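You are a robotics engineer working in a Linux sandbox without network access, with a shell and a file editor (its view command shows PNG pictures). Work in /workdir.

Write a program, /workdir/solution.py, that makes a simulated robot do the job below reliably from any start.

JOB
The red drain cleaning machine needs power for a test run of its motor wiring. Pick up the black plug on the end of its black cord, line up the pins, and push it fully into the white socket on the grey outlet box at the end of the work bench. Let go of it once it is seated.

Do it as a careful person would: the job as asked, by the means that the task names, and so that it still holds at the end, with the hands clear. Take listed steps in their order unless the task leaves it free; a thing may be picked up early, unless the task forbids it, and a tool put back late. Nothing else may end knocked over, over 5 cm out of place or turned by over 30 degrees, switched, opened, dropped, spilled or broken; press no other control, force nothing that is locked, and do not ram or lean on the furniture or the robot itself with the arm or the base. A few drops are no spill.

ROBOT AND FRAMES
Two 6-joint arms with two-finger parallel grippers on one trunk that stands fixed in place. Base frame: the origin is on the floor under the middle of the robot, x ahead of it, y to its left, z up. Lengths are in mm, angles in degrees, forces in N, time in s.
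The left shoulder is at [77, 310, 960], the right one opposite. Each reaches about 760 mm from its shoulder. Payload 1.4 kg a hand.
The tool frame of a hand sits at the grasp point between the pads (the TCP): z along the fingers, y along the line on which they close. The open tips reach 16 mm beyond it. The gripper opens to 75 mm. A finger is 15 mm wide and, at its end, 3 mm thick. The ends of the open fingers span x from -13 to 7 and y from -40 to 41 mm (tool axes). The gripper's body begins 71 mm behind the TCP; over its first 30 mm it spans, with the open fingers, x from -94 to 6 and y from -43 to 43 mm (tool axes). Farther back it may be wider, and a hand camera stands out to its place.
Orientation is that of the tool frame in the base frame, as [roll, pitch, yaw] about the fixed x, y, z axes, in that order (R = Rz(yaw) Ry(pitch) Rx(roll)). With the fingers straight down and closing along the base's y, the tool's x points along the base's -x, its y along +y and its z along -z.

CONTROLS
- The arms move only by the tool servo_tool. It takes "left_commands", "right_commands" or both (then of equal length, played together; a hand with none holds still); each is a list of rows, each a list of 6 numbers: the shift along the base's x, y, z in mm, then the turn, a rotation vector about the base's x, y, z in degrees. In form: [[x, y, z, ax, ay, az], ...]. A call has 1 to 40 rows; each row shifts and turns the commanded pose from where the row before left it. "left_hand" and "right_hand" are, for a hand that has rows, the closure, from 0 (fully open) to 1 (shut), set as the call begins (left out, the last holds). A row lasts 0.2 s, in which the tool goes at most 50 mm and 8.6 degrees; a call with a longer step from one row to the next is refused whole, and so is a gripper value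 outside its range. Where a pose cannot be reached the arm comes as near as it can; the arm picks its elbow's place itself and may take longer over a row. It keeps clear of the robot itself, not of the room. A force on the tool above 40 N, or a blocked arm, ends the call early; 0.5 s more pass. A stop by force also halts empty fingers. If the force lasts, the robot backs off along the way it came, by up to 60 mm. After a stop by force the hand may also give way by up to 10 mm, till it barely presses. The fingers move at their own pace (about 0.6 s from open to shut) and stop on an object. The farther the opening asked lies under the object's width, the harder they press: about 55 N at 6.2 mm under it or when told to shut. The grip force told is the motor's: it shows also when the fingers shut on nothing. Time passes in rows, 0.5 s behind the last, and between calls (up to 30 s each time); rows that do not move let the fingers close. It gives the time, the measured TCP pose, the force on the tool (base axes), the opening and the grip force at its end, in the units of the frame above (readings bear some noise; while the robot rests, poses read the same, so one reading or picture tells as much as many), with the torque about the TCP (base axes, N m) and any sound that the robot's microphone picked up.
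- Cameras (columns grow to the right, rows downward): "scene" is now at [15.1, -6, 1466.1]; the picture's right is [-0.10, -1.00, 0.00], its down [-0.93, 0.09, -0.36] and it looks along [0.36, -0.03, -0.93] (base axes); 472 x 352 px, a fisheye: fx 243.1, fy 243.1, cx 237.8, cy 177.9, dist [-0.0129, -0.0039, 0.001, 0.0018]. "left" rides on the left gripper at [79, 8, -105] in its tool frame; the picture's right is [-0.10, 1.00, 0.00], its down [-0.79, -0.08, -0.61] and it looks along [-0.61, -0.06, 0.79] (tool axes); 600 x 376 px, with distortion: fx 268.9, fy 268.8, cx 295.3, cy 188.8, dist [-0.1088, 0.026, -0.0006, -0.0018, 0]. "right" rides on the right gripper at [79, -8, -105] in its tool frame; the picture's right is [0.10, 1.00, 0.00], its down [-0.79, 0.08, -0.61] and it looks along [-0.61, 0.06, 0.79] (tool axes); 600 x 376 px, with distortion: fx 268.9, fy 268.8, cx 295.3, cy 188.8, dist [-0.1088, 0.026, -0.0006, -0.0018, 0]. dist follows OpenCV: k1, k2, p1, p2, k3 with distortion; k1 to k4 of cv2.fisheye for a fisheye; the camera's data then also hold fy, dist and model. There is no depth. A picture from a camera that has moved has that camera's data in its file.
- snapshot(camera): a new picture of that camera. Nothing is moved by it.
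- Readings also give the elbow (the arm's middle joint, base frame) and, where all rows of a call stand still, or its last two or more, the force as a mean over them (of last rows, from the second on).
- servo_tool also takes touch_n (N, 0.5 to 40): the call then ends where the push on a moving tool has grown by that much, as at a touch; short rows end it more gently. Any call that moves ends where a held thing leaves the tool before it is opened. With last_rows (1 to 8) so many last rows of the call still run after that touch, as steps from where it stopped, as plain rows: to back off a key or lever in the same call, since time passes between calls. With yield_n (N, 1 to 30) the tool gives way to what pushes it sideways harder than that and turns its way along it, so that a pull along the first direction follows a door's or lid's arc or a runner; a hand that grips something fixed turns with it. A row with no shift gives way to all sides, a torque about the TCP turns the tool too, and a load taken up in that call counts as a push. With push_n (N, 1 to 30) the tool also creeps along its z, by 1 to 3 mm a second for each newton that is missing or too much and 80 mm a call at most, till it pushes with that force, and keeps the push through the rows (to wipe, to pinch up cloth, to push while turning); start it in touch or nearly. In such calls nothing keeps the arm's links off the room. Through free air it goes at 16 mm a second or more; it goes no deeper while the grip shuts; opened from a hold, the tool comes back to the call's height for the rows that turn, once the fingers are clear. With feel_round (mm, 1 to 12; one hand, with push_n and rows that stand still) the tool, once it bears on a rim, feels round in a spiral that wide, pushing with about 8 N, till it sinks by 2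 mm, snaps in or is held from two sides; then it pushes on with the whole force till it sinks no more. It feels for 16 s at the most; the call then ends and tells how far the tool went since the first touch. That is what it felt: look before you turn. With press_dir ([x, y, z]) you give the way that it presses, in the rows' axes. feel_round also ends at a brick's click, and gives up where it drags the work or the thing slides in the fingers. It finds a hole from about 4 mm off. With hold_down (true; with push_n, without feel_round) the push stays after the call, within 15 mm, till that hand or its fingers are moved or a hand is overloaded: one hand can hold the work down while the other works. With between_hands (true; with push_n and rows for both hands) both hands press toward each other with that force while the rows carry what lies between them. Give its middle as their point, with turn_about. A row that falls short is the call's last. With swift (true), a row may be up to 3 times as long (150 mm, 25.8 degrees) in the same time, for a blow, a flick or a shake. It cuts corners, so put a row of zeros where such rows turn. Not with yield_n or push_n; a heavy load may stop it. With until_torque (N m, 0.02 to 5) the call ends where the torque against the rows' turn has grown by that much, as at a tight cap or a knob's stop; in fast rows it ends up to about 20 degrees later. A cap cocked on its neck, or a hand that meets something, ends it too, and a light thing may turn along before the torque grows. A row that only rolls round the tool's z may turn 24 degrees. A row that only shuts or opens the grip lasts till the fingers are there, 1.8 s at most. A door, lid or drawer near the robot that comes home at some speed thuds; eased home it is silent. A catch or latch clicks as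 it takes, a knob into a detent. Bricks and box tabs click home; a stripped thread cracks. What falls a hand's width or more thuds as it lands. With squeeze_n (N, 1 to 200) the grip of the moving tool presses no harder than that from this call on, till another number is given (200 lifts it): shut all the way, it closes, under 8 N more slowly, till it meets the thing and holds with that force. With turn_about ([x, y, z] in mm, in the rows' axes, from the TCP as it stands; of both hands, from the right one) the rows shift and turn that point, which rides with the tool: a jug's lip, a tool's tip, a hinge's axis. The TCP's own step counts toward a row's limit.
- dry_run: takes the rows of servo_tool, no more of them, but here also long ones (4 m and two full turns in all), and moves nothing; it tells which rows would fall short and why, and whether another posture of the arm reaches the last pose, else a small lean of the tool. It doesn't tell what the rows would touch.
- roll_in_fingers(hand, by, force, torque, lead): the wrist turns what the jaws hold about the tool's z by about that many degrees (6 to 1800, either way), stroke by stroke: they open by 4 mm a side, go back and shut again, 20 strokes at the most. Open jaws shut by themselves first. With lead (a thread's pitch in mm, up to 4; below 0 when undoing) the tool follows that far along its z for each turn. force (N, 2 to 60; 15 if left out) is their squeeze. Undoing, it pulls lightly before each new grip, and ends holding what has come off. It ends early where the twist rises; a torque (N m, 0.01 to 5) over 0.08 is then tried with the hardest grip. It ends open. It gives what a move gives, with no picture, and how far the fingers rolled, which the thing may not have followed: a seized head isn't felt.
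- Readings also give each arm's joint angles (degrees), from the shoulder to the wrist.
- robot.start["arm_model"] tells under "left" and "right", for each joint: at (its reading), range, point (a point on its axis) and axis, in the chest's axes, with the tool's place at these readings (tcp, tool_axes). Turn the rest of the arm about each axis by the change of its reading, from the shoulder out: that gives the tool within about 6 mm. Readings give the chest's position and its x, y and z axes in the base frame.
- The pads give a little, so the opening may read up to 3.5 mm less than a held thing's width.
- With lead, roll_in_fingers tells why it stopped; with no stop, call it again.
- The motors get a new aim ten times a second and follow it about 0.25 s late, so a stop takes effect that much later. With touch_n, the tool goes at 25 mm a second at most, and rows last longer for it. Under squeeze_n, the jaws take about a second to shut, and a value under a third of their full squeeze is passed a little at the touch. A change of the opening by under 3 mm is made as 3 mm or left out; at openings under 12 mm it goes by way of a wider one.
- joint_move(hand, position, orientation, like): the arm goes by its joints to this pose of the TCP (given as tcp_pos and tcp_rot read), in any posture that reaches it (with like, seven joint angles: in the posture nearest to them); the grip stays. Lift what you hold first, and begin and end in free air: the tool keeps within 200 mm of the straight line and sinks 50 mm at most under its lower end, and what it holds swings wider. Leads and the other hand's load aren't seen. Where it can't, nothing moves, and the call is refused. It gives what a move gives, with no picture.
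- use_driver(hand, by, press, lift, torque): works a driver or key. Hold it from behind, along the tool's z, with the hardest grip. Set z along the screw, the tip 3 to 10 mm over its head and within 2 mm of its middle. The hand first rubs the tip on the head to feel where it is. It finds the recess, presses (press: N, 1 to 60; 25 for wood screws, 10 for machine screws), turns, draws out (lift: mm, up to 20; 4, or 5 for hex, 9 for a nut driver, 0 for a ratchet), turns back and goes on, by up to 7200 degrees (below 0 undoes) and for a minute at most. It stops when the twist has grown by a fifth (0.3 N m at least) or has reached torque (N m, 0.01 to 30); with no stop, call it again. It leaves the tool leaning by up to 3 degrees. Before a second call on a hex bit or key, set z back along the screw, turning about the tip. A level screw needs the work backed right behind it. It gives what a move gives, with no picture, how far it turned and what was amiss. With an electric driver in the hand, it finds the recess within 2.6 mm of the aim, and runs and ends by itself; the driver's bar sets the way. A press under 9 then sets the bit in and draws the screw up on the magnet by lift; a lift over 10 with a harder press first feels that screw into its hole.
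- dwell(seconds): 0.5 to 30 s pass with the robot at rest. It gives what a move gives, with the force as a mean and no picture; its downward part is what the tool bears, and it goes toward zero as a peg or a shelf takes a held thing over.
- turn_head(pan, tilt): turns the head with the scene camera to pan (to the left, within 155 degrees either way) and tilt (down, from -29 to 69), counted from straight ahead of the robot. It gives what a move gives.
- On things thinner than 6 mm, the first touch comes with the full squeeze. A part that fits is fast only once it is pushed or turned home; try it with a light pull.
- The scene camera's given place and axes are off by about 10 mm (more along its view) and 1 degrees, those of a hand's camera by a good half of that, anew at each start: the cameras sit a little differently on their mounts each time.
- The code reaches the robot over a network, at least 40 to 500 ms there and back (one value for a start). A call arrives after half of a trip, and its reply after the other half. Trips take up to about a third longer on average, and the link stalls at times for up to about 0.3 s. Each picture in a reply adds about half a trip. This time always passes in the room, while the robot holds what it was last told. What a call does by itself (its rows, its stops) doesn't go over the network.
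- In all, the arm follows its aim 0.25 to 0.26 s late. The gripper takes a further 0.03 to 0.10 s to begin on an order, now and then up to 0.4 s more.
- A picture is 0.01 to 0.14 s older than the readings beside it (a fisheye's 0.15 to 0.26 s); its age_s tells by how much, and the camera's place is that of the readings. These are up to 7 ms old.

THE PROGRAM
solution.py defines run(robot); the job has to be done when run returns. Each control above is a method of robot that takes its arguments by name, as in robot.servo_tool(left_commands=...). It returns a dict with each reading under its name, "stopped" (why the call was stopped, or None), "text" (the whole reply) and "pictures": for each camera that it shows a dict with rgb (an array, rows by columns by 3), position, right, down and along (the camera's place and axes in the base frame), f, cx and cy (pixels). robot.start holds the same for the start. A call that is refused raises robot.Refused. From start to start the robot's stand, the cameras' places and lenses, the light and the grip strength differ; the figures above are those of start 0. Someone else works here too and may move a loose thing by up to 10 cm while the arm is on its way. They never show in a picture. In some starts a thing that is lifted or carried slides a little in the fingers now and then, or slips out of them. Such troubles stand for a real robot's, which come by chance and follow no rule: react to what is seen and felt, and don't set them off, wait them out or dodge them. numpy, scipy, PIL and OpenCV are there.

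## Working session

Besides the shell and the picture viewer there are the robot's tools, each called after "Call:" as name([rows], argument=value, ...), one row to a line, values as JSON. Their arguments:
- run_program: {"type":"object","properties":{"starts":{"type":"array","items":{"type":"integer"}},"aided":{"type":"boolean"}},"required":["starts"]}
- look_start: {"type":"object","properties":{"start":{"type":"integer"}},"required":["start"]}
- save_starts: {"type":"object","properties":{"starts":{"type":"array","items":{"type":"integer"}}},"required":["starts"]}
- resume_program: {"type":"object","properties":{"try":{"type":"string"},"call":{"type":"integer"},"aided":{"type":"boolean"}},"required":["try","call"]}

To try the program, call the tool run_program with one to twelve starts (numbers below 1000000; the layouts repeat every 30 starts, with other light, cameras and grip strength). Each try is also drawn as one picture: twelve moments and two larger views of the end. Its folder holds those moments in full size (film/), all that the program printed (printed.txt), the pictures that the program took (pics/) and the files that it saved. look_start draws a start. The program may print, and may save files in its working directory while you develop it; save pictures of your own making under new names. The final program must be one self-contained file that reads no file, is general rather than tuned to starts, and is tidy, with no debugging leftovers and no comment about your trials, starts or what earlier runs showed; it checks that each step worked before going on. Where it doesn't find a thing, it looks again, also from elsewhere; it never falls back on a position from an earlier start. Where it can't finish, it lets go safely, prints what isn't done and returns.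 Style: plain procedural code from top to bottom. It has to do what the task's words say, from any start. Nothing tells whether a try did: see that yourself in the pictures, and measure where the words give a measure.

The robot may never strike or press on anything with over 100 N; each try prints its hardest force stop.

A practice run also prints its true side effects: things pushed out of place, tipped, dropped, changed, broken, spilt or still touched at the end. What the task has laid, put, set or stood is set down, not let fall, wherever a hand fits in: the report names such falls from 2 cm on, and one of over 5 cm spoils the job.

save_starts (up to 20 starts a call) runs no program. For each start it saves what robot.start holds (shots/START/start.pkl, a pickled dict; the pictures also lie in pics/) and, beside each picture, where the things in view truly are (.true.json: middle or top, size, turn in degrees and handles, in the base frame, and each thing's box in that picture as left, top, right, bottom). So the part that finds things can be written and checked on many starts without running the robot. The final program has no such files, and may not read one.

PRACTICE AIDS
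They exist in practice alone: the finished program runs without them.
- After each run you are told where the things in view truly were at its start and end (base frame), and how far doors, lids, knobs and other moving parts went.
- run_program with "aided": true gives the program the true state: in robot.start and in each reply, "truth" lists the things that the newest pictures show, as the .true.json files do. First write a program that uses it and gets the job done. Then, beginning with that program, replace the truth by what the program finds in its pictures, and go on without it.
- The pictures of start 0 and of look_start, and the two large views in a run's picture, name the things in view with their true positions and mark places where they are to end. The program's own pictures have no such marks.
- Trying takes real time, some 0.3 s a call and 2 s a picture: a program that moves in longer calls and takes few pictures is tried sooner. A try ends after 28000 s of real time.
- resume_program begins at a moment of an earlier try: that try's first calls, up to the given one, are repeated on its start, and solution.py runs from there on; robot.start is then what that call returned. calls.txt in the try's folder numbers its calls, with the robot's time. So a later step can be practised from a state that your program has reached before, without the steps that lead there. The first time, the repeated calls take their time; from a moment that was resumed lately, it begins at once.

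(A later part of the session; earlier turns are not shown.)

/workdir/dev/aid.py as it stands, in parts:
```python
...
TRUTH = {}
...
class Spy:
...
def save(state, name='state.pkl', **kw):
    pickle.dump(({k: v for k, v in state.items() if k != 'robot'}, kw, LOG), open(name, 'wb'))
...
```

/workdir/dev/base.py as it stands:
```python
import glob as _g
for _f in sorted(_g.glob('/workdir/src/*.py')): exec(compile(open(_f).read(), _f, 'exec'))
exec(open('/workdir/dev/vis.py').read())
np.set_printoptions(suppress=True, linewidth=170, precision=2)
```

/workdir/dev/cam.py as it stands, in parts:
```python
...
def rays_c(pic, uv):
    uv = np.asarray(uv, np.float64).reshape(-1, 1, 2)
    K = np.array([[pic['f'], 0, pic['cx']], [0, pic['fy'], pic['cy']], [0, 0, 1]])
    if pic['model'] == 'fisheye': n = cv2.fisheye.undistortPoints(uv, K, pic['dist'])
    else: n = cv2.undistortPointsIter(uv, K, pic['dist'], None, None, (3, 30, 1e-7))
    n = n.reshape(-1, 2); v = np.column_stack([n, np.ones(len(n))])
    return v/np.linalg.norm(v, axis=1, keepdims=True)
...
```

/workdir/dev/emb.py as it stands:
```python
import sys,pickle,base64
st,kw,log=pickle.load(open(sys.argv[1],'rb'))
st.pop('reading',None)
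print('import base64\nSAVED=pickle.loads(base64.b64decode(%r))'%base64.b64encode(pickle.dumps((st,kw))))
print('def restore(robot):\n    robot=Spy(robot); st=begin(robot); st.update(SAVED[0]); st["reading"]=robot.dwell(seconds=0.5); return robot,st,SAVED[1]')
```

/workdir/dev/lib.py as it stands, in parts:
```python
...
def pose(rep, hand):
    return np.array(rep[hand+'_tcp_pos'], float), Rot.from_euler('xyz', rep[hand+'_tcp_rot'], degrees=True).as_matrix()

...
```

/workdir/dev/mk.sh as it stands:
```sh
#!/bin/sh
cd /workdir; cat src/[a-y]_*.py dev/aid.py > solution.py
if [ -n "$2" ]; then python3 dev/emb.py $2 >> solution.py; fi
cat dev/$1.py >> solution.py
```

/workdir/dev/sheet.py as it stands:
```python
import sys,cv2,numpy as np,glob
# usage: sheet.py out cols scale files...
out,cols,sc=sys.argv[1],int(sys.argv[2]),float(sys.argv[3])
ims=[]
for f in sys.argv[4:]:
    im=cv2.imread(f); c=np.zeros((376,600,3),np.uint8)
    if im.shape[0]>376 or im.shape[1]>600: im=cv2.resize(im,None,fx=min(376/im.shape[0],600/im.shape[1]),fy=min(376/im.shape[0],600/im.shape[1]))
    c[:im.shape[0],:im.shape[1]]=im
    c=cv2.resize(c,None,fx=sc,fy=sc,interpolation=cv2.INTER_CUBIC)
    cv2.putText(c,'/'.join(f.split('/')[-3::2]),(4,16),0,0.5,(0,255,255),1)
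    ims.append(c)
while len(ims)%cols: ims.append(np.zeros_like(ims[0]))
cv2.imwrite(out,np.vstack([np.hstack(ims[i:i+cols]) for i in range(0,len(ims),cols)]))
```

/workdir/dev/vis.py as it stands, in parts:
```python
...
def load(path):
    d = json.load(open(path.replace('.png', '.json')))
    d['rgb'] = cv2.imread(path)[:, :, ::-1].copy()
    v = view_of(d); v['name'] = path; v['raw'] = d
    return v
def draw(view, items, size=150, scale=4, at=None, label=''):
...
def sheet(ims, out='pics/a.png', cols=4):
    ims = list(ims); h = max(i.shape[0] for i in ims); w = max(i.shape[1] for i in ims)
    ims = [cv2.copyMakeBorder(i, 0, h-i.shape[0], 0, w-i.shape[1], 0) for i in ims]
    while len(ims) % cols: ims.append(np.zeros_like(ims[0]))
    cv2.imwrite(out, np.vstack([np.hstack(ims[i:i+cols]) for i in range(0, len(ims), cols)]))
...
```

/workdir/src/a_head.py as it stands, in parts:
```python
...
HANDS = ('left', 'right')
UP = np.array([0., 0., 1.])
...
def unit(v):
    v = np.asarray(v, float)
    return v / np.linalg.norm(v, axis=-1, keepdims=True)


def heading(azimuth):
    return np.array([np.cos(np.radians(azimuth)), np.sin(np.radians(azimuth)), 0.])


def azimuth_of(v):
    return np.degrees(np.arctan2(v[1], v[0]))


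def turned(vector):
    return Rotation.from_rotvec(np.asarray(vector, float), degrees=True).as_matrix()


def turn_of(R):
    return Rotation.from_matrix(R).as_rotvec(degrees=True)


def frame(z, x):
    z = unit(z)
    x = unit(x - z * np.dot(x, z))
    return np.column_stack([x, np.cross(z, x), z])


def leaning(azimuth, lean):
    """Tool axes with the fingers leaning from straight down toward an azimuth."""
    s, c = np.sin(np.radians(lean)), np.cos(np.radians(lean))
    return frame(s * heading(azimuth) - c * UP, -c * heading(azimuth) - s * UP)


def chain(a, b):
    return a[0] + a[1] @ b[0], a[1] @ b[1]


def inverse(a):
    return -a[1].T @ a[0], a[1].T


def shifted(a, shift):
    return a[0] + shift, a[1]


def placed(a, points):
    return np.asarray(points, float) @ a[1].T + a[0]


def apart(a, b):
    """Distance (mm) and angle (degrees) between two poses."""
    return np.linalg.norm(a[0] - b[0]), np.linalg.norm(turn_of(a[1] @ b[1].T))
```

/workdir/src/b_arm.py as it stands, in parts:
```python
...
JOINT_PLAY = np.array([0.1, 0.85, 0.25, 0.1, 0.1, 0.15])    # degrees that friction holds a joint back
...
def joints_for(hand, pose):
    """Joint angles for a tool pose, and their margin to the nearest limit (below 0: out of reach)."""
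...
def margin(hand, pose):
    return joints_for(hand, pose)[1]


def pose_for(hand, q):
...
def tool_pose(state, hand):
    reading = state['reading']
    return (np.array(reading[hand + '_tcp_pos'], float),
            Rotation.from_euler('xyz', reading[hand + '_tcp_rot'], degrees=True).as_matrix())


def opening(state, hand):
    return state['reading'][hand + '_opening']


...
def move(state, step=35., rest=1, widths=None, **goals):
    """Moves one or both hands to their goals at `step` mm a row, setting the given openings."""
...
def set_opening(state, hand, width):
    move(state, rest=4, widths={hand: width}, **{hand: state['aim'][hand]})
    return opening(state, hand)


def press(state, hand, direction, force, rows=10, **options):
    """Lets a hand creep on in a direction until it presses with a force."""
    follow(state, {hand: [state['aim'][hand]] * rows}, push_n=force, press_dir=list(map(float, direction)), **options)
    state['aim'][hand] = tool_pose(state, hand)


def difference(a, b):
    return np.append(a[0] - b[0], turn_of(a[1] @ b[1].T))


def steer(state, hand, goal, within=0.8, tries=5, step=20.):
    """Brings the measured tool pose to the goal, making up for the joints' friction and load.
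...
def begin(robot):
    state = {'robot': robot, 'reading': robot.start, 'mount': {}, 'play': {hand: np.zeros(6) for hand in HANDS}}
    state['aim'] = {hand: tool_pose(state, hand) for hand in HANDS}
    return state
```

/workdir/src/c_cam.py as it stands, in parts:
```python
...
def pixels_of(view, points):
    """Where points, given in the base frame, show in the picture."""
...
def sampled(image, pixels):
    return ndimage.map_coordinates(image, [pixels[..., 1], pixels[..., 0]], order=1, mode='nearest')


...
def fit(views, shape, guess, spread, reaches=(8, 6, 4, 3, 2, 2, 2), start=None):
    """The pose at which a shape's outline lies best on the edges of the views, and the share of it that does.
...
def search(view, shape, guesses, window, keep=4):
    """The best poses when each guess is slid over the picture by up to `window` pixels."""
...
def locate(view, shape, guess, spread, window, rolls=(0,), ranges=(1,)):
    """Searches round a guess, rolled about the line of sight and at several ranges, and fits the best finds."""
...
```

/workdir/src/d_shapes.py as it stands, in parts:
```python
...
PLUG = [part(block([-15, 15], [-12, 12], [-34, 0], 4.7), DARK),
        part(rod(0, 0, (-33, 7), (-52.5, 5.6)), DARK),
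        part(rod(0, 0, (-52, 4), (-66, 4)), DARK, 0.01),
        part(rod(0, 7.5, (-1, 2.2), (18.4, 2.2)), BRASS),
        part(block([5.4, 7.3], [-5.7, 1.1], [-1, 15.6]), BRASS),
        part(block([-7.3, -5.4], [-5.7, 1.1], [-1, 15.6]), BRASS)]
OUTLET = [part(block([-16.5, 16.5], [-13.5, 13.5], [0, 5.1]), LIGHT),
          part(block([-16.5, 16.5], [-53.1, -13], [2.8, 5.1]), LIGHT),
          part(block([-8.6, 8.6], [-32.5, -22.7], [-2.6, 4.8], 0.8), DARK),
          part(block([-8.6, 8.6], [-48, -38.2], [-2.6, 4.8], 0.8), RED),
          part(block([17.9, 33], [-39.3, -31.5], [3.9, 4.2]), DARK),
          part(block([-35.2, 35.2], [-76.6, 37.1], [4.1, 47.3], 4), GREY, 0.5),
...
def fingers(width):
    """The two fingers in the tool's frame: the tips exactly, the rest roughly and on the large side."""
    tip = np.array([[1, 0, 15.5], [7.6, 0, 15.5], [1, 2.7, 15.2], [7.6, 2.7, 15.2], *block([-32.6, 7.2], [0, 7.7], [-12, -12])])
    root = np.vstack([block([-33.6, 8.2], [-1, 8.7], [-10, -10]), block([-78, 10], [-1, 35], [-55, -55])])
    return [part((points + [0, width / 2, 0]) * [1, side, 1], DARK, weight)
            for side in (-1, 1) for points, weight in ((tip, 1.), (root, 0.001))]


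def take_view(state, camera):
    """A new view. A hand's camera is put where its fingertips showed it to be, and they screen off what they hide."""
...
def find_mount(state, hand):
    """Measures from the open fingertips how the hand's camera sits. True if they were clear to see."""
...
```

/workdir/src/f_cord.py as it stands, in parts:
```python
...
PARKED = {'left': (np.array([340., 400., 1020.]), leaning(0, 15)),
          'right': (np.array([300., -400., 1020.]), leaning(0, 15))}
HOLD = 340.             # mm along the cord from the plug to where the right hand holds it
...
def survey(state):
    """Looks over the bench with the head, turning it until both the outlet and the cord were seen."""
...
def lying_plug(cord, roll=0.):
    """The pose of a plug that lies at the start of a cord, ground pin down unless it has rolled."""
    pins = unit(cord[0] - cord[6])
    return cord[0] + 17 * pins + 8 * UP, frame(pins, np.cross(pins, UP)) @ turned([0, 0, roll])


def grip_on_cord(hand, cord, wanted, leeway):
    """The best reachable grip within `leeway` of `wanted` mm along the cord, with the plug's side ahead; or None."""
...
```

View /workdir/pics/a.png

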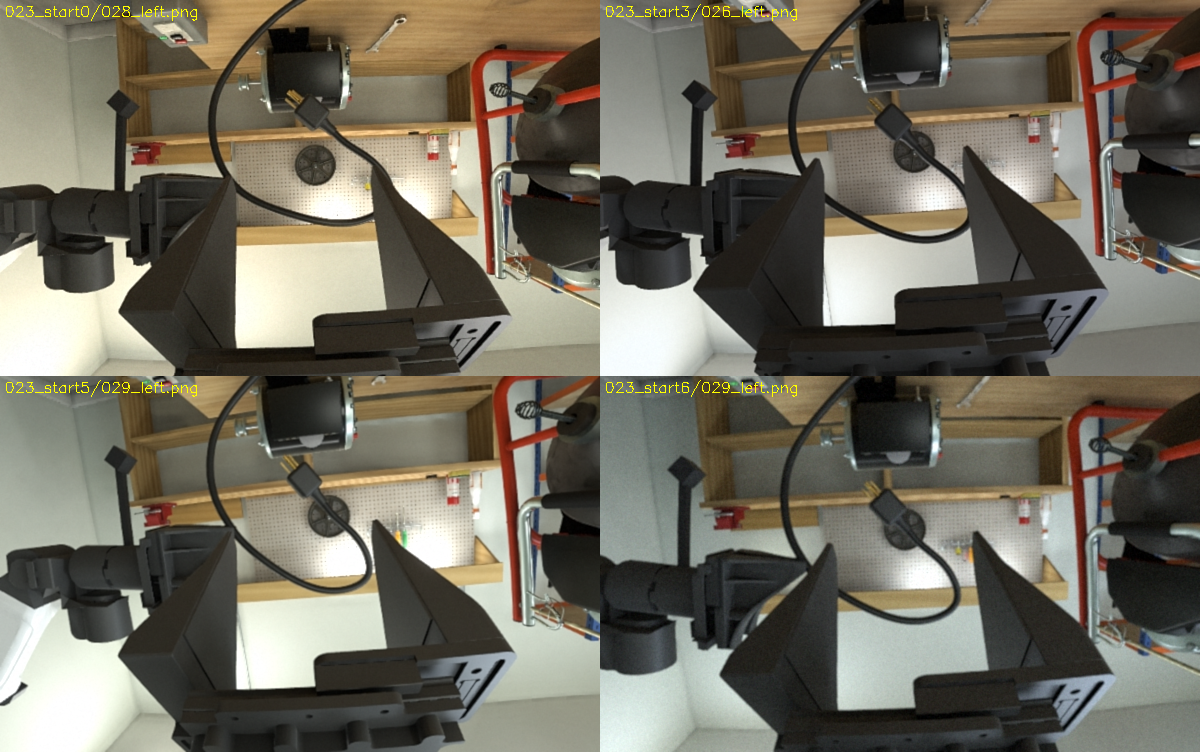

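```bash
cd /workdir; cat > dev/m9.py <<'E'
exec(open('dev/base.py').read())
import time
ims=[]
for s in (0,3,5,6):
    st,kw,log=pickle.load(open('runs/023_start%d/state.pkl'%s,'rb')); outlet=kw['outlet']
    for f in sorted(glob.glob('runs/023_start%d/pics/*left.png'%s))[-2:]:
        v=load(f); tool=chain(v['camera'],inverse((np.array([79,8,-105.]),np.array([[-.1,1,0],[-.79,-.08,-.61],[-.61,-.06,.79]]).T)))
        v['camera']=chain(v['camera'],st['mount']['left']); v['screens']=[(p,tool) for p in fingers(74)]
        guess=chain(outlet,(np.array([-185,58,-170.]),turned([0,40,0])))
        t=time.process_time()
        eye=v['camera'][0]; sight=guess[0]-eye
        gs=[(eye+k*sight,turned(r*unit(sight))@guess[1]) for r in range(-40,41,10) for k in (.85,1,1.15)]
        res=[fit([v],PLUG,guess,[60,50,60,12,30,12],(4,3,2,2,2),s0) for s0 in search(v,PLUG,gs,130,keep=27)]
        print(f,[(round(sh,2),int(pixels_of(v,p[0])[0])) for p,sh in res[::2]],round(time.process_time()-t,1))
        p,sh=max(res[:4],key=lambda r:r[1]); b=chain(inverse(outlet),p); print('    ',placed(b,[0,0,-26]).round(),turn_of(b[1]).round())
        ims.append(draw(v,[(PLUG,p)],size=100,scale=3))
sheet(ims)
E
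python3 dev/m9.py | sed 's/np.float64//g'
```

```text
runs/023_start0/pics/028_left.png [((0.68), 301), ((0.31), 323), ((0.64), 300), ((0.3), 298), ((0.64), 300), ((0.39), 224), ((0.36), 303), ((0.3), 330), ((0.35), 221), ((0.28), 301), ((0.39), 325), ((0.29), 226), ((0.39), 223), ((0.27), 281)] 0.9
     [-209.   34. -167.] [ 4. 45. 12.]
runs/023_start0/pics/030_left.png [((0.74), 304), ((0.74), 303), ((0.3), 288), ((0.39), 298), ((0.4), 295), ((0.25), 290), ((0.44), 303), ((0.36), 216), ((0.35), 307), ((0.37), 218), ((0.31), 282), ((0.34), 218), ((0.26), 301), ((0.28), 310)] 1.0
     [-208.   25. -166.] [-10.  45.   6.]
runs/023_start3/pics/026_left.png [((0.74), 282), ((0.8), 281), ((0.37), 285), ((0.36), 236), ((0.81), 281), ((0.4), 284), ((0.32), 290), ((0.23), 319), ((0.37), 204), ((0.28), 204), ((0.37), 299), ((0.4), 202), ((0.37), 203), ((0.3), 309)] 0.9
     [-196.   51. -190.] [-4. 41. -2.]
runs/023_start3/pics/028_left.png [((0.67), 281), ((0.37), 285), ((0.71), 281), ((0.69), 282), ((0.31), 185), ((0.37), 286), ((0.35), 283), ((0.31), 182), ((0.35), 194), ((0.37), 197), ((0.38), 370), ((0.29), 278), ((0.27), 278), ((0.17), 250)] 1.0
     [-195.   50. -191.] [-8. 42. 10.]
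runs/023_start5/pics/029_left.png [((0.79), 294), ((0.67), 294), ((0.58), 296), ((0.38), 293), ((0.38), 293), ((0.37), 299), ((0.37), 280), ((0.47), 295), ((0.32), 213), ((0.31), 387), ((0.2), 295), ((0.26), 208), ((0.31), 294), ((0.27), 157)] 0.9
     [-212.   31. -170.] [ 1. 38.  7.]
runs/023_start5/pics/031_left.png [((0.7), 296), ((0.7), 297), ((0.54), 300), ((0.29), 289), ((0.4), 166), ((0.33), 294), ((0.33), 286), ((0.31), 292), ((0.4), 216), ((0.28), 241), ((0.27), 309), ((0.28), 383), ((0.48), 300), ((0.27), 317)] 0.9
     [-210.   37. -174.] [-6. 37. -3.]
runs/023_start6/pics/029_left.png [((0.61), 277), ((0.63), 276), ((0.31), 295), ((0.33), 274), ((0.69), 276), ((0.31), 271), ((0.31), 266), ((0.35), 266), ((0.25), 193), ((0.35), 252), ((0.33), 177), ((0.47), 383), ((0.28), 198), ((0.34), 282)] 0.9
     [-193.   34. -193.] [-1. 41. 15.]
runs/023_start6/pics/032_left.png [((0.73), 279), ((0.72), 279), ((0.72), 279), ((0.35), 278), ((0.38), 280), ((0.35), 176), ((0.32), 177), ((0.2), 267), ((0.29), 283), ((0.33), 277), ((0.27), 287), ((0.2), 266), ((0.18), 297), ((0.26), 298)] 1.0
     [-195.   52. -197.] [-8. 38.  8.]
```

View /workdir/pics/a.png

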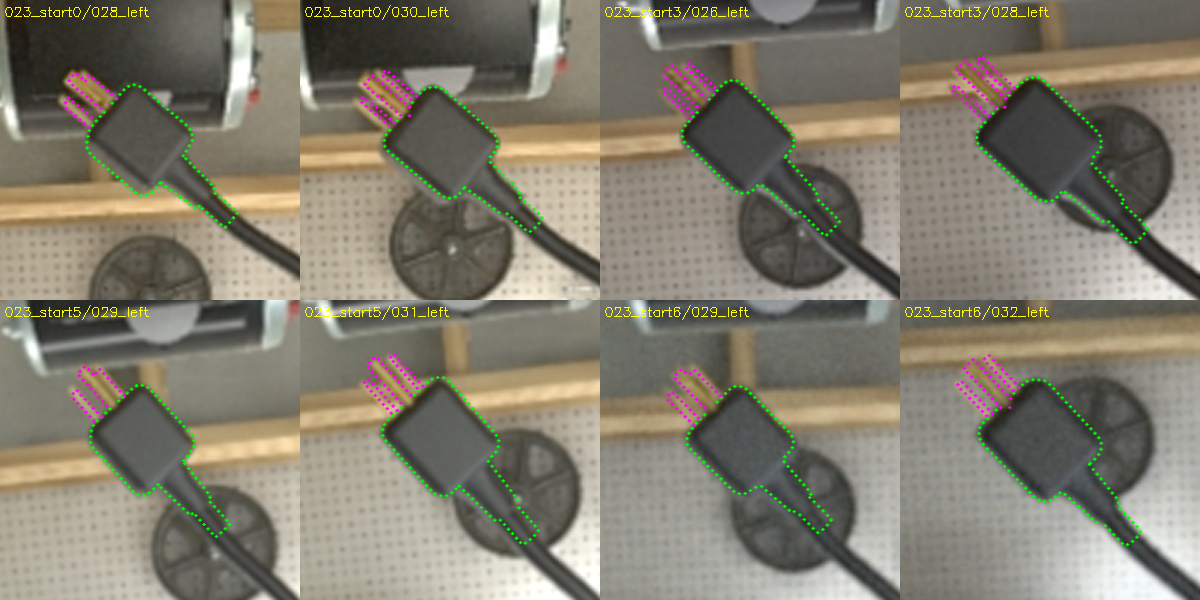

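```bash
cd /workdir; python3 - <<'E'
s=open('src/b_arm.py').read()
s=s.replace('''def difference(a, b):''','''def settle(state, hand):
    """Takes the pose at which a free hand has come to rest as the one that it was aimed at."""
    q = joints_for(hand, tool_pose(state, hand))[0]
    state['aim'][hand] = pose_for(hand, q + state['play'][hand] * JOINT_PLAY)


def difference(a, b):''')
open('src/b_arm.py','w').write(s)
s=open('src/f_cord.py').read()
s+='''def cord_aside(view, cord, index, across):
    """How far along `across` the cord truly lies from its point `index`; None if it isn't there."""
    shifts = np.arange(-40., 41.)
    light = sampled(view['rgb'].mean(axis=2), pixels_of(view, cord[index - 2:index + 4] + shifts[:, None, None] * across))
    light = ndimage.gaussian_filter1d(light, 2, axis=0)
    contrast = 1 - (light[10:-10] / (np.minimum(light[:-20], light[20:]) + 5)).mean(axis=1)
    say('aside', shifts[10 + contrast.argmax()], contrast.max())
    return shifts[10 + contrast.argmax()] if contrast.max() > 0.3 else None


def holds_cord(state, hand):
    return 5 < opening(state, hand) < 11


def pick_up_cord(state, cord):
    """Takes the cord from the bench with the right hand. True if it has it."""
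    index, grip = grip_on_cord('right', cord, HOLD, 40)
    if grip is None:
        return False
    above = shifted(grip, 60 * UP)
    if not (move(state, right=shifted(above, 100 * UP - 60 * grip[1][:, 2] * [1, 1, 0]), widths={'right': 45}, rest=0)
            and move(state, right=above) and steer(state, 'right', above, within=5, tries=1)):
        return False

    guess = lying_plug(cord)
    plug, share = locate(take_view(state, 'right'), PLUG, guess, [20, 20, 20, 5, 10, 5], 70, (-5, 0, 5),
                         (0.85, 0.92, 1, 1.08, 1.15))
    shift, height = np.zeros(3), 45.
    if share > 0.55:
        shift, height = placed(plug, [0, 0, -17]) - placed(guess, [0, 0, -17]), 25.
    say('bench plug', share, shift)
    cord, near = cord + shift, shifted(grip, shift + height * UP)
    if not (move(state, step=15, right=near) and steer(state, 'right', near, within=2, tries=2)):
        return False
    aside = cord_aside(take_view(state, 'right'), cord, index, grip[1][:, 1])
    if aside is None or not steer(state, 'right', shifted(near, aside * grip[1][:, 1]), within=3, tries=2):
        return False

    press(state, 'right', -UP, 6, rows=int(height / 2))
    press(state, 'right', -UP, 6, rows=6, right_hand=1.)
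    say('cord', opening(state, 'right'))
    if not holds_cord(state, 'right'):
        return False
    move(state, step=15, right=shifted(state['aim']['right'], 170 * UP - 40 * grip[1][:, 2] * [1, 1, 0]))
    settle(state, 'right')
    return holds_cord(state, 'right')


'''
open('src/f_cord.py','w').write(s)
E
cat > src/g_plug.py <<'E'
# ---------------------------------------------------------------- taking the plug
# Places are given in the outlet's frame: x to the bench's end, y away from the buttons, z down.

GRIP_LEAN = 64.         # degrees between the left fingers and the pins: clear of both the cord and the bench
GRIP = (np.array([0., 0., -21.]), turned([GRIP_LEAN, 0, 0]) @ turned([0, 0, 90]))    # the left tool in the plug's frame


def by_outlet(outlet, place, turn, lean, roll=0.):
    """A tool pose at a place by the outlet, leaning `turn` degrees to the left of the bench's length."""
    return placed(outlet, place), leaning(azimuth_of(-outlet[1][:, 0]) + turn, lean) @ turned([0, 0, roll])


def backed(pose, distance):
    return shifted(pose, -distance * pose[1][:, 2])


def holds_plug(state):
    return 26 < opening(state, 'left') < 32


def hang_plug(state, outlet):
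    """Raises the cord so that it arches from the right hand and the plug hangs free. True if it still holds it."""
    for place, lean in (([-130, 80, -250], 70), ([-95, 80, -275], 105)):
        move(state, step=15, right=by_outlet(outlet, place, 0, lean))
    return holds_cord(state, 'right')


def find_hanging_plug(state, outlet):
    """Looks for the hanging plug with the left hand, from several places if need be. Its pose, or None."""
    guess = chain(outlet, (np.array([-185., 60., -215.]), turned([0, 40, 0])))
    for place, lean in (([-195, 230, -235], 62), ([-195, 230, -150], 75), ([-195, 290, -200], 55)):
        move(state, left=by_outlet(outlet, place, -90, lean), widths={'left': 66}, rest=2)
        plug, share = locate(take_view(state, 'left'), PLUG, guess, [60, 50, 60, 5, 30, 6], 130,
                             range(-40, 41, 10), (0.85, 1, 1.15))
        say('hanging', share, placed(inverse(outlet), plug[0]), turn_of(outlet[1].T @ plug[1]))
        if share > 0.55:
            return plug
    return None


def plug_in_hand(view, tool, guess, shape=PLUG):
    """Where the plug sits between the left fingers, in the tool's frame, and how well it was seen."""
    plug, share = locate(view, shape, chain(tool, guess), [3, 6, 6, 8, 3, 3], 20, ranges=(0.95, 1, 1.05))
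    return chain(inverse(tool), plug), share


def take_plug(state, outlet):
    """Closes the left hand on the hanging plug's sides. The plug's pose in the tool's frame, or None."""
    plug = find_hanging_plug(state, outlet)
    if plug is None:
        return None
    for distance in (90, 40, 12, 0):
        goal = backed(chain(plug, GRIP), distance)
        if not (margin('left', goal) > 2 and move(state, step=20, left=goal)
                and steer(state, 'left', goal, within=1 + distance / 10, tries=3)):
            return None
        if distance:
            plug, share = locate(take_view(state, 'left'), PLUG, plug, [10, 10, 10, 3, 6, 4], 30, (-5, 0, 5), (0.95, 1, 1.05))
            say('approach', distance, share, placed(inverse(outlet), plug[0]), turn_of(outlet[1].T @ plug[1]))
            if share < 0.45:
                return None
    set_opening(state, 'left', 0)
    held, share = plug_in_hand(take_view(state, 'left'), tool_pose(state, 'left'), inverse(GRIP))
    distance, angle = apart(held, inverse(GRIP))
    say('held', opening(state, 'left'), share, chain(GRIP, held)[0], turn_of(chain(GRIP, held)[1]))
    return held if holds_plug(state) and share > 0.45 and distance < 8 and angle < 14 else None


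E
cat > src/h_socket.py <<'E'
# ---------------------------------------------------------------- plugging in
# Each arm is a little off from its readings, so `outlets` keeps the outlet's pose as each hand sees it.

def holding_at(outlet, held, place, turn=(0, 0, 0)):
    """The left tool's pose that brings the plug's face to a place by the outlet."""
    return chain(chain(outlet, (np.array(place, float), turned(turn))), inverse(held))


def carry_plug(state, outlets, held):
    """Both hands bring plug and cord to the outlet. The right one ends beyond the box, looking at the socket."""
    stages = ((([-110, 40, -180], (0, 15, 0)), ([-30, -100, -250], 0, 90)),
              (([0, 60, -120], (0, 0, 0)), ([10, -140, -160], 10, 75)),
              (([0, 60, -65], (-8, 0, 0)), ([20, -120, -70], 25, 45, -25)))
    return all(move(state, step=15, left=holding_at(outlets['left'], held, *left), right=by_outlet(outlets['right'], *right))
               for left, right in stages)


def find_outlet(view, outlets, hand, window):
    seen, share = locate(view, OUTLET, outlets[hand], [15, 15, 15, 4, 4, 4], window, (-4, 0, 4), (0.9, 0.95, 1, 1.05, 1.1))
    say('  box', hand, share, seen[0], turn_of(outlets[hand][1].T @ seen[1]))
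    if share > 0.45:
        outlets[hand] = seen
    return share > 0.45


def plug_over_socket(state, outlets, held):
    """The plug's pose in the outlet's frame and in the tool's; (None, held) if they can't be seen.

    The left camera judges all but the distance well; the right one, looking from the side, adds that.
    """
    view, tool = take_view(state, 'left'), tool_pose(state, 'left')
    seen, share = plug_in_hand(view, tool, held)
    view['screens'] += [(piece, chain(tool, seen)) for piece in PLUG[:2]]
    if share < 0.45 or not find_outlet(view, outlets, 'left', 30):
        return None, held
    held = seen
    plug = chain(inverse(outlets['left']), chain(tool, held))
    say('  left', share, plug[0], turn_of(plug[1]), 'held', chain(GRIP, held)[0], turn_of(chain(GRIP, held)[1]))

    view = take_view(state, 'right')
    if find_outlet(view, outlets, 'right', 50):
        guess = chain(outlets['right'], plug)
        view['screens'] += [(finger, chain(guess, inverse(held))) for finger in fingers(opening(state, 'left'))]
        seen, share = locate(view, PLUG, guess, [0.7, 6, 1.5, 4, 1, 2], 12)
        plug = chain(inverse(outlets['right']), seen) if share > 0.4 else plug
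        say('  right', share, plug[0], turn_of(plug[1]))
    outlets['left'] = chain(chain(tool, held), inverse(plug))
    return plug, held


def line_up(state, outlets, held):
    """Brings the pins to just over their holes. The plug's pose in the tool's frame, or None."""
    if not find_outlet(take_view(state, 'left'), outlets, 'left', 70):
        return None
    for height in (45, 30, 23, 23, 23, 23):
        goal = holding_at(outlets['left'], held, [0, 0, -height])
        if not ((height < 45 or move(state, step=10, left=goal)) and steer(state, 'left', goal, within=1, tries=3, step=10)):
            return None
        plug, held = plug_over_socket(state, outlets, held)
        sayplug(height)
        if plug is None:
            return None
        if height < 25 and np.linalg.norm(placed(plug, [0, 0, 15])[:2]) < 1.5 and np.linalg.norm(turn_of(plug[1])) < 3.5:
            return held
    return held if np.linalg.norm(placed(plug, [0, 0, 15])[:2]) < 3.5 else None


def push_home(state, outlets, held):
    """Lowers the pins into their holes and pushes. True if the plug snapped home."""
    down = unit(outlets['left'][1][:, 2] - UP)
    steer(state, 'left', holding_at(outlets['left'], held, [0, 0, -13]), tries=1, step=5)
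    sayplug('in')
    press(state, 'left', down, 20, feel_round=5)
    say(state['reading']['text'].split('head pan')[-1])
    return 'snap' in state['reading']['text']


E
cat > dev/e18.py <<'E'
def run(robot):
    robot = Spy(robot); st = begin(robot); SPY.append(robot)
    move(st, **PARKED)
    say([find_mount(st, h) for h in HANDS])
    outlet, cord = survey(st)
    if not pick_up_cord(st, cord) or not hang_plug(st, outlet): return
    held = take_plug(st, outlet); sayplug('held')
    if held is None: return
    outlets = {h: outlet for h in HANDS}
    say('carry', carry_plug(st, outlets, held)); take_view(st, 'scene')
    save(st, outlets=outlets, held=held)
    held = line_up(st, outlets, held)
    if held is None: return
    say('push', push_home(st, outlets, held))
    take_view(st, 'left'); take_view(st, 'right'); sayplug('pushed')
    save(st, 'state2.pkl', outlets=outlets, held=held)
E
cat >> dev/aid.py <<'E'
SPY = []
def say(*a):
    f = lambda x: str(np.round(x, 1).tolist()).replace(' ', '') if isinstance(x, np.ndarray) else '%.2f' % x if isinstance(x, (float, np.floating)) else str(x)
    line = '#%d ' % (SPY[0].n if SPY else 0) + ' '.join(map(f, a))
    open('log.txt', 'a').write(line + '\n')
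def sayplug(tag):
    if 'machine plug' not in TRUTH or 'bench outlet' not in TRUTH: return
    t = TRUTH['machine plug']; d = np.array(t['centre']) - TRUTH['bench outlet']['centre'] - [0, 0, 28]
    say('    TRUE', tag, frame(-UP, heading(225)).T @ d, t['yaw'], t['tilt'])
E
python3 -c "
exec(open('dev/base.py').read()); print(GRIP[1], frame([0,-np.sin(np.radians(64)),np.cos(np.radians(64))],np.array([0,np.cos(np.radians(64)),np.sin(np.radians(64))])))"; dev/mk.sh e18
```

```text
[[ 0.   -1.    0.  ]
 [ 0.44  0.   -0.9 ]
 [ 0.9   0.    0.44]] [[ 0.   -1.    0.  ]
 [ 0.44  0.   -0.9 ]
 [ 0.9   0.    0.44]]
```

Call:
run_program(starts=[0,5], aided=true)

```text
start 0: the program ran to its end; ended at 36 s after 21 calls; force stops 0; side effects: mains cord is still touched; picture: runs/024_start0/film.png
truly, at the start (base frame, mm): machine plug middle [641.0, 82.0, 772.0], turned 135.0 degrees; bench outlet middle [585.0, -129.0, 806.0], turned -135.0 degrees; outlet test button middle [605.0, -149.0, 808.0], slid to -0.0 (shut 0.0, open 2.0); outlet reset button middle [616.0, -160.0, 808.0], slid to -0.0 (shut 0.0, open 2.0)
truly, at the end (base frame, mm): machine plug middle [680.0, 79.0, 981.0], turned -143.0 degrees; bench outlet middle [585.0, -129.0, 806.0], turned -135.0 degrees; outlet test button middle [605.0, -149.0, 808.0], slid to -0.0 (shut 0.0, open 2.0); new motor box cover middle [801.0, -52.0, 862.0], turned -135.0 degrees; outlet reset button middle [616.0, -160.0, 808.0], slid to -0.0 (shut 0.0, open 2.0); machine cord middle [831.0, 238.0, 935.0]; new motor hose barb middle [836.0, -27.0, 801.0], turned to -0.0 degrees (shut 0.0, open 3.0); new motor pulley middle [785.0, -226.0, 835.0], turned to 0.0 degrees (shut 0.0,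 open 360.0); new motor middle [865.0, -121.0, 838.0], turned -135.0 degrees; steel parts dish middle [792.0, 276.0, 777.0], turned -135.0 degrees
truly, parts that move: outlet test button slides from 0 (shut) to 2 (open) mm: -0 at the start, -0 to -0 on the way, -0 at the end; outlet reset button slides from 0 (shut) to 2 (open) mm: -0 at the start, -0 to -0 on the way, -0 at the end; new motor pulley turns from 0 (shut) to 360 (open) degrees: 0 at the start, 0 to 0 on the way, 0 at the end; new motor hose barb turns from 0 (shut) to 3 (open) degrees: -0 at the start, -0 to -0 on the way, -0 at the end

start 5: the program ran to its end; ended at 107 s after 62 calls; force stops 0; side effects: mains plug is still touched; mains cord is still touched; picture: runs/024_start5/film.png
truly, at the start (base frame, mm): machine plug middle [535.0, 118.0, 772.0], turned 135.0 degrees; bench outlet middle [479.0, -94.0, 806.0], turned -135.0 degrees; outlet test button middle [499.0, -114.0, 808.0], slid to -0.0 (shut 0.0, open 2.0); outlet reset button middle [510.0, -125.0, 808.0], slid to -0.0 (shut 0.0, open 2.0); new motor cord locknut middle [674.0, -71.0, 859.0], turned to 0.0 degrees (shut 0.0, open 3.0); new motor pulley middle [679.0, -190.0, 835.0], turned to 0.0 degrees (shut 0.0, open 360.0); new motor box cover middle [695.0, -17.0, 862.0], turned -135.0 degrees
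truly, at the end (base frame, mm): machine plug middle [505.0, -111.0, 836.0], turned -132.0 degrees; bench outlet middle [479.0, -94.0, 806.0], turned -135.0 degrees; outlet reset button middle [510.0, -125.0, 808.0], slid to -0.0 (shut 0.0, open 2.0); outlet test button middle [499.0, -114.0, 806.0], slid to 2.0 (shut 0.0, open 2.0); new motor pulley middle [679.0, -190.0, 835.0], turned to 0.0 degrees (shut 0.0, open 360.0); new motor cord locknut middle [674.0, -71.0, 859.0], turned to 0.0 degrees (shut 0.0, open 3.0); new motor box cover middle [695.0, -17.0, 862.0], turned -135.0 degrees; new motor direction switch middle [724.0, -38.0, 909.0], turned to -0.0 degrees (shut -24.0, open 24.0); new motor middle [758.0, -86.0, 838.0], turned -135.0 degrees; new motor hose barb middle [730.0, 8.0, 801.0], turned to -0.0 degrees (shut 0.0, open 3.0); machine cord middle [697.0, 152.0, 910.0]; spanner middle [866.0, 46.0, 764.0], turned -51.0 degrees
truly, parts that move: outlet test button slides from 0 (shut) to 2 (open) mm: -0 at the start, -0 to 2 on the way, 2 at the end; outlet reset button slides from 0 (shut) to 2 (open) mm: -0 at the start, -0 to -0 on the way, -0 at the end; new motor cord locknut turns from 0 (shut) to 3 (open) degrees: 0 at the start, 0 to 0 on the way, 0 at the end; new motor pulley turns from 0 (shut) to 360 (open) degrees: 0 at the start, 0 to 0 on the way, 0 at the end; new motor hose barb turns from 0 (shut) to 3 (open) degrees: -0 at the start, -0 to -0 on the way, -0 at the end; new motor reset button slides from 0 (shut) to 3 (open) mm: -0 at the start, -0 to -0 on the way, -0 at the end; folding handle turns from 0 (shut) to 180 (open) degrees: -0 at the start, -0 to -0 on the way, -0 at the end; new motor direction switch turns from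 -24 (shut) to 24 (open) degrees: -0 at the start, -0 to -0 on the way, -0 at the end
```

```bash
cd /workdir; cat runs/024_start*/log.txt
```

```text
#3 [np.True_, np.True_]
#9 bench plug 0.80 [8.8,1.4,7.6]
#13 aside -3.00 0.50
#16 cord 7.90
#21 hanging 0.74 [-194.9,43.1,-163.7] [-0.3,41.8,10.2]
#21     TRUE held [-214.3,79.9,-147.0] -143.00 44
#3 [np.True_, np.True_]
#8 bench plug 0.82 [-15.4,20.9,12.3]
#11 aside -7.00 0.54
#15 cord 7.80
#20 hanging 0.54 [-204.2,29.2,-171.9] [-0.2,34.9,7.3]
#22 hanging 0.72 [-210.6,30.9,-180.5] [-3.3,35.1,4.6]
#24 approach 90 0.94 [-188.0,34.8,-175.7] [-5.5,33.7,7.9]
#27 approach 40 0.81 [-186.2,36.6,-178.8] [-6.9,33.0,7.7]
#30 approach 12 0.84 [-184.7,37.9,-180.5] [-7.5,32.9,8.0]
#36 held 29.20 0.91 [0.0,1.4,2.2] [-1.0,0.3,1.0]
#36     TRUE held [-212.1,38.2,-183.0] -148.00 33
#39 carry True
#41   box left 0.57 [483.3,-95.7,807.4] [-1.1,0.1,-4.4]
#46   box left 0.74 [477.1,-101.0,808.8] [0.5,1.0,-0.5]
#46   left 0.86 [-6.6,-3.0,-44.6] [0.0,-1.0,1.2] held [0.2,1.0,1.4] [-0.6,0.4,1.7]
#47   box right 0.71 [487.1,-99.4,808.7] [4.3,-4.7,-4.4]
#47   right 0.78 [-6.9,2.0,-45.3] [-2.9,-0.9,1.4]
#47     TRUE 45 [-7.1,1.4,-45.0] -135.00 1
#51   box left 0.59 [477.1,-102.1,808.4] [-1.7,0.2,0.8]
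#51   left 0.79 [0.7,-5.1,-30.1] [2.4,-0.1,-1.4] held [0.3,0.7,1.6] [0.3,0.5,1.0]
#52   box right 0.71 [487.1,-99.4,808.8] [-0.0,-0.1,-0.0]
#52   right 0.72 [0.5,-0.2,-30.6] [0.2,-0.1,-0.8]
#52     TRUE 30 [0.7,0.7,-30.0] -134.00 2
#54   box left 0.47 [474.7,-100.2,808.3] [-3.1,-0.3,-0.7]
#54   left 0.80 [-0.5,-6.1,-23.8] [2.0,0.3,0.4] held [0.2,2.0,1.1] [-0.7,0.5,1.2]
#55   box right 0.66 [486.8,-99.1,808.9] [0.1,-0.0,0.0]
#55   right 0.82 [-0.7,1.9,-23.8] [-0.4,0.2,0.5]
#55     TRUE 23 [0.0,1.4,-23.0] -134.00 2
#57   box left 0.52 [474.8,-101.0,808.3] [-1.7,-0.5,0.2]
#57   left 0.80 [-1.2,-8.2,-22.7] [1.5,0.7,-0.0] held [0.2,1.4,1.2] [-1.1,0.4,1.0]
#58   box right 0.65 [486.6,-98.9,808.8] [0.0,-0.0,-0.0]
#58   right 0.82 [-1.3,-0.0,-22.6] [0.3,0.3,0.2]
#58     TRUE 23 [-0.7,-0.7,-22.0] -133.00 2
#59     TRUE in [-0.7,-2.1,-15.0] -133.00 2
#60 , tilt: [0.0, 52.0]
heard: click, click
#60 push False
#62     TRUE pushed [-5.7,-29.7,-2.0] -132.00 12
```

```bash
cd /workdir; cat > dev/lg.py <<'E'
exec(open('dev/base.py').read())
st,kw,log=pickle.load(open(sys.argv[1],'rb')); hand=sys.argv[2]; a=int(sys.argv[3]); b=int(sys.argv[4]) if len(sys.argv)>4 else 999
B=frame(-UP,heading(225))
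for i,(name,k,r) in enumerate(log,1):
    if a<=i<=b and name=='servo_tool':
        rows=np.array(k.get(hand+'_commands',[[0]*6]))
        print(i,r['clock'],len(rows),'cmd',(B.T@rows[:,:3].sum(0)).round(1),(B.T@rows[:,3:].sum(0)).round(1),'pos',(B.T@(np.array(r[hand+'_tcp_pos'])-[0,0,0])).round(1),'F',(B.T@r[hand+'_wrist_force']).round(1),r[hand+'_opening'],r['stopped'],{x:y for x,y in k.items() if 'commands' not in x and x!='press_dir'})
E
python3 dev/lg.py runs/024_start5/state2.pkl left 40; python3 -c "
import pickle
st,kw,log=pickle.load(open('/workdir/runs/024_start5/state2.pkl','rb')); print(log[59][1]['press_dir']); print(log[59][2]['text']); print(log[58][2]['left_tcp_rot'],log[58][2]['left_joint angles'])"; python3 dev/sheet.py pics/a.png 2 1 $(ls runs/024_start5/pics/*.png | tail -4)
```

```text
42 70.6 7 cmd [  5.8 -54.2  19.6] [ 6.9 -0.1 -4.4] pos [-289.5 -399.4 -863.8] F [-1.6  5.4  0.1] 29.2 None {}
43 72.2 4 cmd [ 16.2 -11.3 -12.2] [ 2.7 -0.2  3.1] pos [-276.8 -411.6 -874.8] F [-1.6  5.2  0.5] 29.2 None {}
44 73.3 2 cmd [2.7 2.1 3.1] [-0.2  0.3  0.9] pos [-273.2 -412.7 -876. ] F [-1.4  2.5 -0.9] 29.2 None {}
45 74.5 2 cmd [-3.6  0.5  0.7] [-0.1 -0.2 -0.5] pos [-273.6 -412.7 -875.7] F [-1.6  0.4  0.1] 29.2 None {}
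48 77.6 3 cmd [ 9.1 -1.6 14.9] [ 2.9  1.2 -1.3] pos [-268.  -417.3 -865.5] F [-3.3  0.2 -0.2] 29.2 None {}
49 78.7 2 cmd [0.9 3.5 5.2] [-1.3  0.  -0.4] pos [-266.  -415.5 -862.8] F [-2.5  0.9 -0.5] 29.2 None {}
50 79.9 2 cmd [-2.7  1.2  1.8] [-0.4 -0.2  0.4] pos [-265.9 -413.9 -861.2] F [-1.6 -0.1 -0.5] 29.2 None {}
53 82.8 2 cmd [-0.4 -0.6  6.8] [-0.   0.   0.8] pos [-266.6 -413.7 -854.2] F [-1.1  3.4 -1.7] 29.2 None {}
56 85.8 2 cmd [ 2.4 -4.4 -2.7] [ 0.9  0.1 -0.6] pos [-266.8 -415.4 -853.3] F [-2.5  4.  -0.9] 29.2 None {}
59 89.0 3 cmd [ 1.3 -0.5  9.7] [-0.3 -0.6 -0.1] pos [-265.7 -417.1 -846.4] F [-3.1  8.6 -0.2] 29.2 None {}
60 106.2 10 cmd [0. 0. 0.] [0. 0. 0.] pos [-269.8 -444.8 -831. ] F [-2.1  2.7 -5.8] 29.2 None {'push_n': 20, 'feel_round': 5}
[0.006301248200695872, -0.01291138089947347, -0.9998967899310318]
clock: 106.2
left_tcp_pos: [505.3, -123.7, 831.0]
left_tcp_rot: [-154.9, 72.8, 165.9]
left_wrist_force: [-0.4, 3.4, 5.8]
left_mean force: [-1.58, 4.15, 7.64]
left_wrist_torque: [-0.11, 0.2, 0.14]
left_opening: 29.2
left_finger_force: 53.1
left_joint angles: [44.0, 51.3, 0.0, 100.5, -46.2, 93.7, 8.5]
left_elbow: [222.9, 143.0, 1125.0]
right_tcp_pos: [570.6, -197.7, 903.2]
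right_tcp_rot: [-152.0, 40.2, -74.7]
right_wrist_force: [-3.0, -0.9, 3.4]
right_mean force: [-3.16, -1.1, 2.62]
right_wrist_torque: [0.24, 0.0, -0.01]
right_opening: 7.8
right_finger_force: 52.9
right_joint angles: [2.9, 36.0, 0.0, 82.4, 35.2, 48.8, -82.0]
right_elbow: [235.0, -290.8, 1174.0]
left joints allow a turn about the tool's z of: [120.0, -110.0]
the left tool went since the first touch: [6.0, 0.4, 0.8]
chest position: [-0.1, 0.1, 959.9]
chest axes: [[1.0, 0.0, 0.0001], [0.0, 1.0, -0.0001], [-0.0001, 0.0001, 1.0]]
head pan, tilt: [0.0, 52.0]
heard: click, click
[-178.7, 66.9, 141.9] [45.2, 42.8, 0.0, 104.1, -33.8, 95.2, 2.8]
```

View /workdir/pics/a.png

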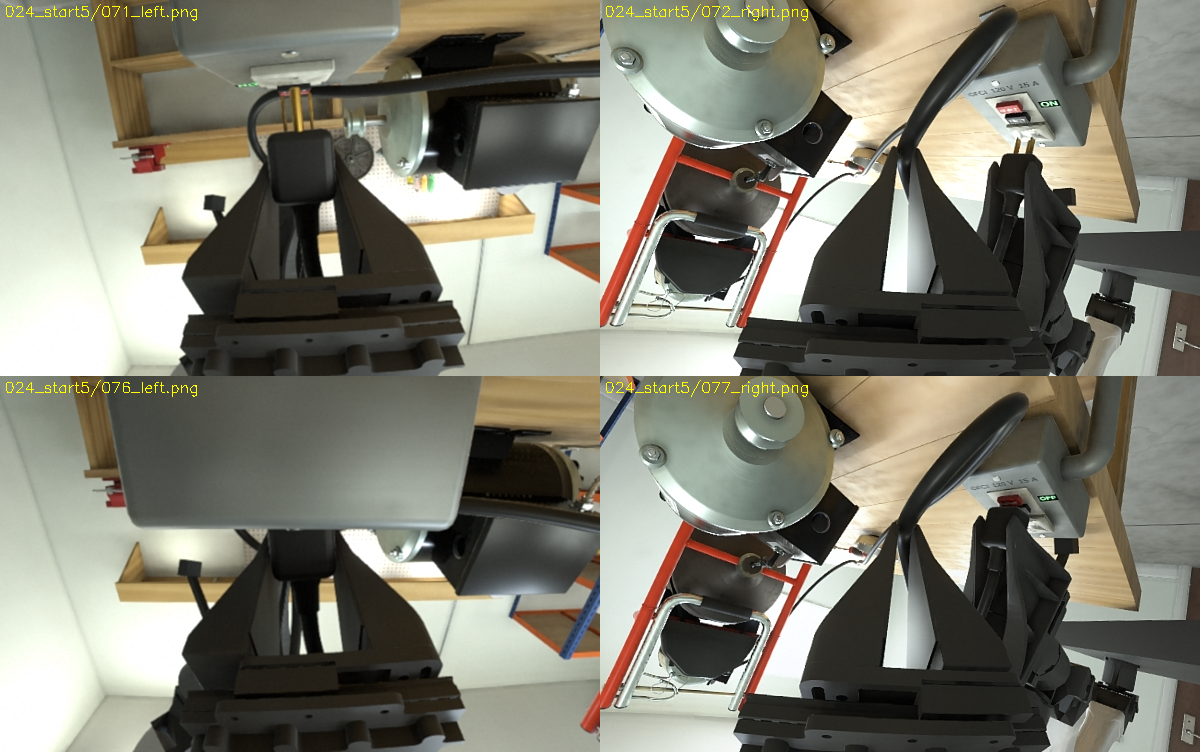

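```bash
cd /workdir; python3 - <<'E'
exec(open('dev/base.py').read())
st,kw,log=pickle.load(open('runs/024_start5/state2.pkl','rb')); s0,_,_=pickle.load(open('runs/024_start5/state.pkl','rb'))
aim=s0['aim']['left']; play=s0['play']['left']
for name,k,r in log[40:58]:
    for row in k.get('left_commands',[]):
        new=(aim[0]+row[:3],turned(row[3:])@aim[1]); play=np.clip(play+(joints_for('left',new)[0]-joints_for('left',aim)[0])/JOINT_PLAY,-1,1); aim=new
st['aim']['left']=aim; st['play']['left']=play; st['reading']=log[55][2]
B=frame(-UP,heading(225)); now=tool_pose(st,'left'); print(B.T@(aim[0]-now[0]), B.T@turn_of(aim[1]@now[1].T), joints_for('left',aim)[0]-joints_for('left',now)[0], play)
pickle.dump((st,kw,[]),open('dev/s58.pkl','wb'))
E
cat >> dev/aid.py <<'E'
def tell(st, tag, hand='left'):
    B = frame(-UP, heading(225)); r = st['reading']; t = r['text']
    say(tag, 'pos', B.T @ tool_pose(st, hand)[0], 'F', B.T @ r[hand + '_wrist_force'], r['stopped'], [l for l in t.split('\n') if 'heard' in l or 'went' in l]); sayplug('')
E
cat > dev/e19.py <<'E'
def run(robot):
    robot, st, kw = restore(robot); SPY.append(robot); held = kw['held']; outlets = kw['outlets']; S = outlets['left'][1]
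    take_view(st, 'right'); tell(st, 'start')
    for h in (17, 12, 8):
        steer(st, 'left', holding_at(outlets['left'], held, [0, 0, -h]), tries=3, step=5); tell(st, h)
    take_view(st, 'right')
    for d in ([0, -8, 0], [0, -8, 0], [0, 16, 0], [0, 10, 0], [0, 10, 0], [0, -20, 0], [10, 0, 0], [10, 0, 0], [-20, 0, 0]):
        move(st, step=4, left=shifted(st['aim']['left'], S@d)); tell(st, d)
    for k in range(5):
        move(st, step=4, left=shifted(st['aim']['left'], S@[0, 0, 8])); tell(st, 'down')
    take_view(st, 'right')
E
dev/mk.sh e19 dev/s58.pkl
```

```text
[17.29 -6.95 -4.62] [1.38 0.14 3.33] [ 1.15  0.6  -1.05 -0.97 -2.07 -0.72] [ 1.  1. -1. -1.  1.  1.]
```

Call:
resume_program(try="024_start5", call=58, aided=true)

```text
start 5: the program ran to its end; ended at 123 s after 27 calls; force stops 0; side effects: mains plug is still touched; mains cord is still touched; picture: runs/025_start5/film.png
truly, at the start (base frame, mm): machine plug middle [535.0, 118.0, 772.0], turned 135.0 degrees; bench outlet middle [479.0, -94.0, 806.0], turned -135.0 degrees; outlet test button middle [499.0, -114.0, 808.0], slid to -0.0 (shut 0.0, open 2.0); outlet reset button middle [510.0, -125.0, 808.0], slid to -0.0 (shut 0.0, open 2.0); new motor cord locknut middle [674.0, -71.0, 859.0], turned to 0.0 degrees (shut 0.0, open 3.0); new motor pulley middle [679.0, -190.0, 835.0], turned to 0.0 degrees (shut 0.0, open 360.0); new motor box cover middle [695.0, -17.0, 862.0], turned -135.0 degrees
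truly, at the end (base frame, mm): machine plug middle [485.0, -103.0, 834.0], turned -133.0 degrees; bench outlet middle [479.0, -94.0, 806.0], turned -135.0 degrees; outlet test button middle [499.0, -114.0, 807.0], slid to 0.3 (shut 0.0, open 2.0); outlet reset button middle [510.0, -125.0, 808.0], slid to -0.0 (shut 0.0, open 2.0); new motor pulley middle [679.0, -190.0, 835.0], turned to 0.0 degrees (shut 0.0, open 360.0); new motor cord locknut middle [674.0, -71.0, 859.0], turned to 0.0 degrees (shut 0.0, open 3.0); new motor box cover middle [695.0, -17.0, 862.0], turned -135.0 degrees; new motor direction switch middle [724.0, -38.0, 909.0], turned to -0.0 degrees (shut -24.0, open 24.0); new motor middle [758.0, -86.0, 838.0], turned -135.0 degrees; machine cord middle [695.0, 156.0, 908.0]; spanner middle [866.0, 46.0, 764.0], turned -51.0 degrees
truly, parts that move: outlet test button slides from 0 (shut) to 2 (open) mm: -0 at the start, -0 to 0.6 on the way, 0.3 at the end; outlet reset button slides from 0 (shut) to 2 (open) mm: -0 at the start, -0 to -0 on the way, -0 at the end; new motor cord locknut turns from 0 (shut) to 3 (open) degrees: 0 at the start, 0 to 0 on the way, 0 at the end; new motor pulley turns from 0 (shut) to 360 (open) degrees: 0 at the start, 0 to 0 on the way, 0 at the end; folding handle turns from 0 (shut) to 180 (open) degrees: -0 at the start, -0 to -0 on the way, -0 at the end; new motor direction switch turns from -24 (shut) to 24 (open) degrees: -0 at the start, -0 to -0 on the way, -0 at the end
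```

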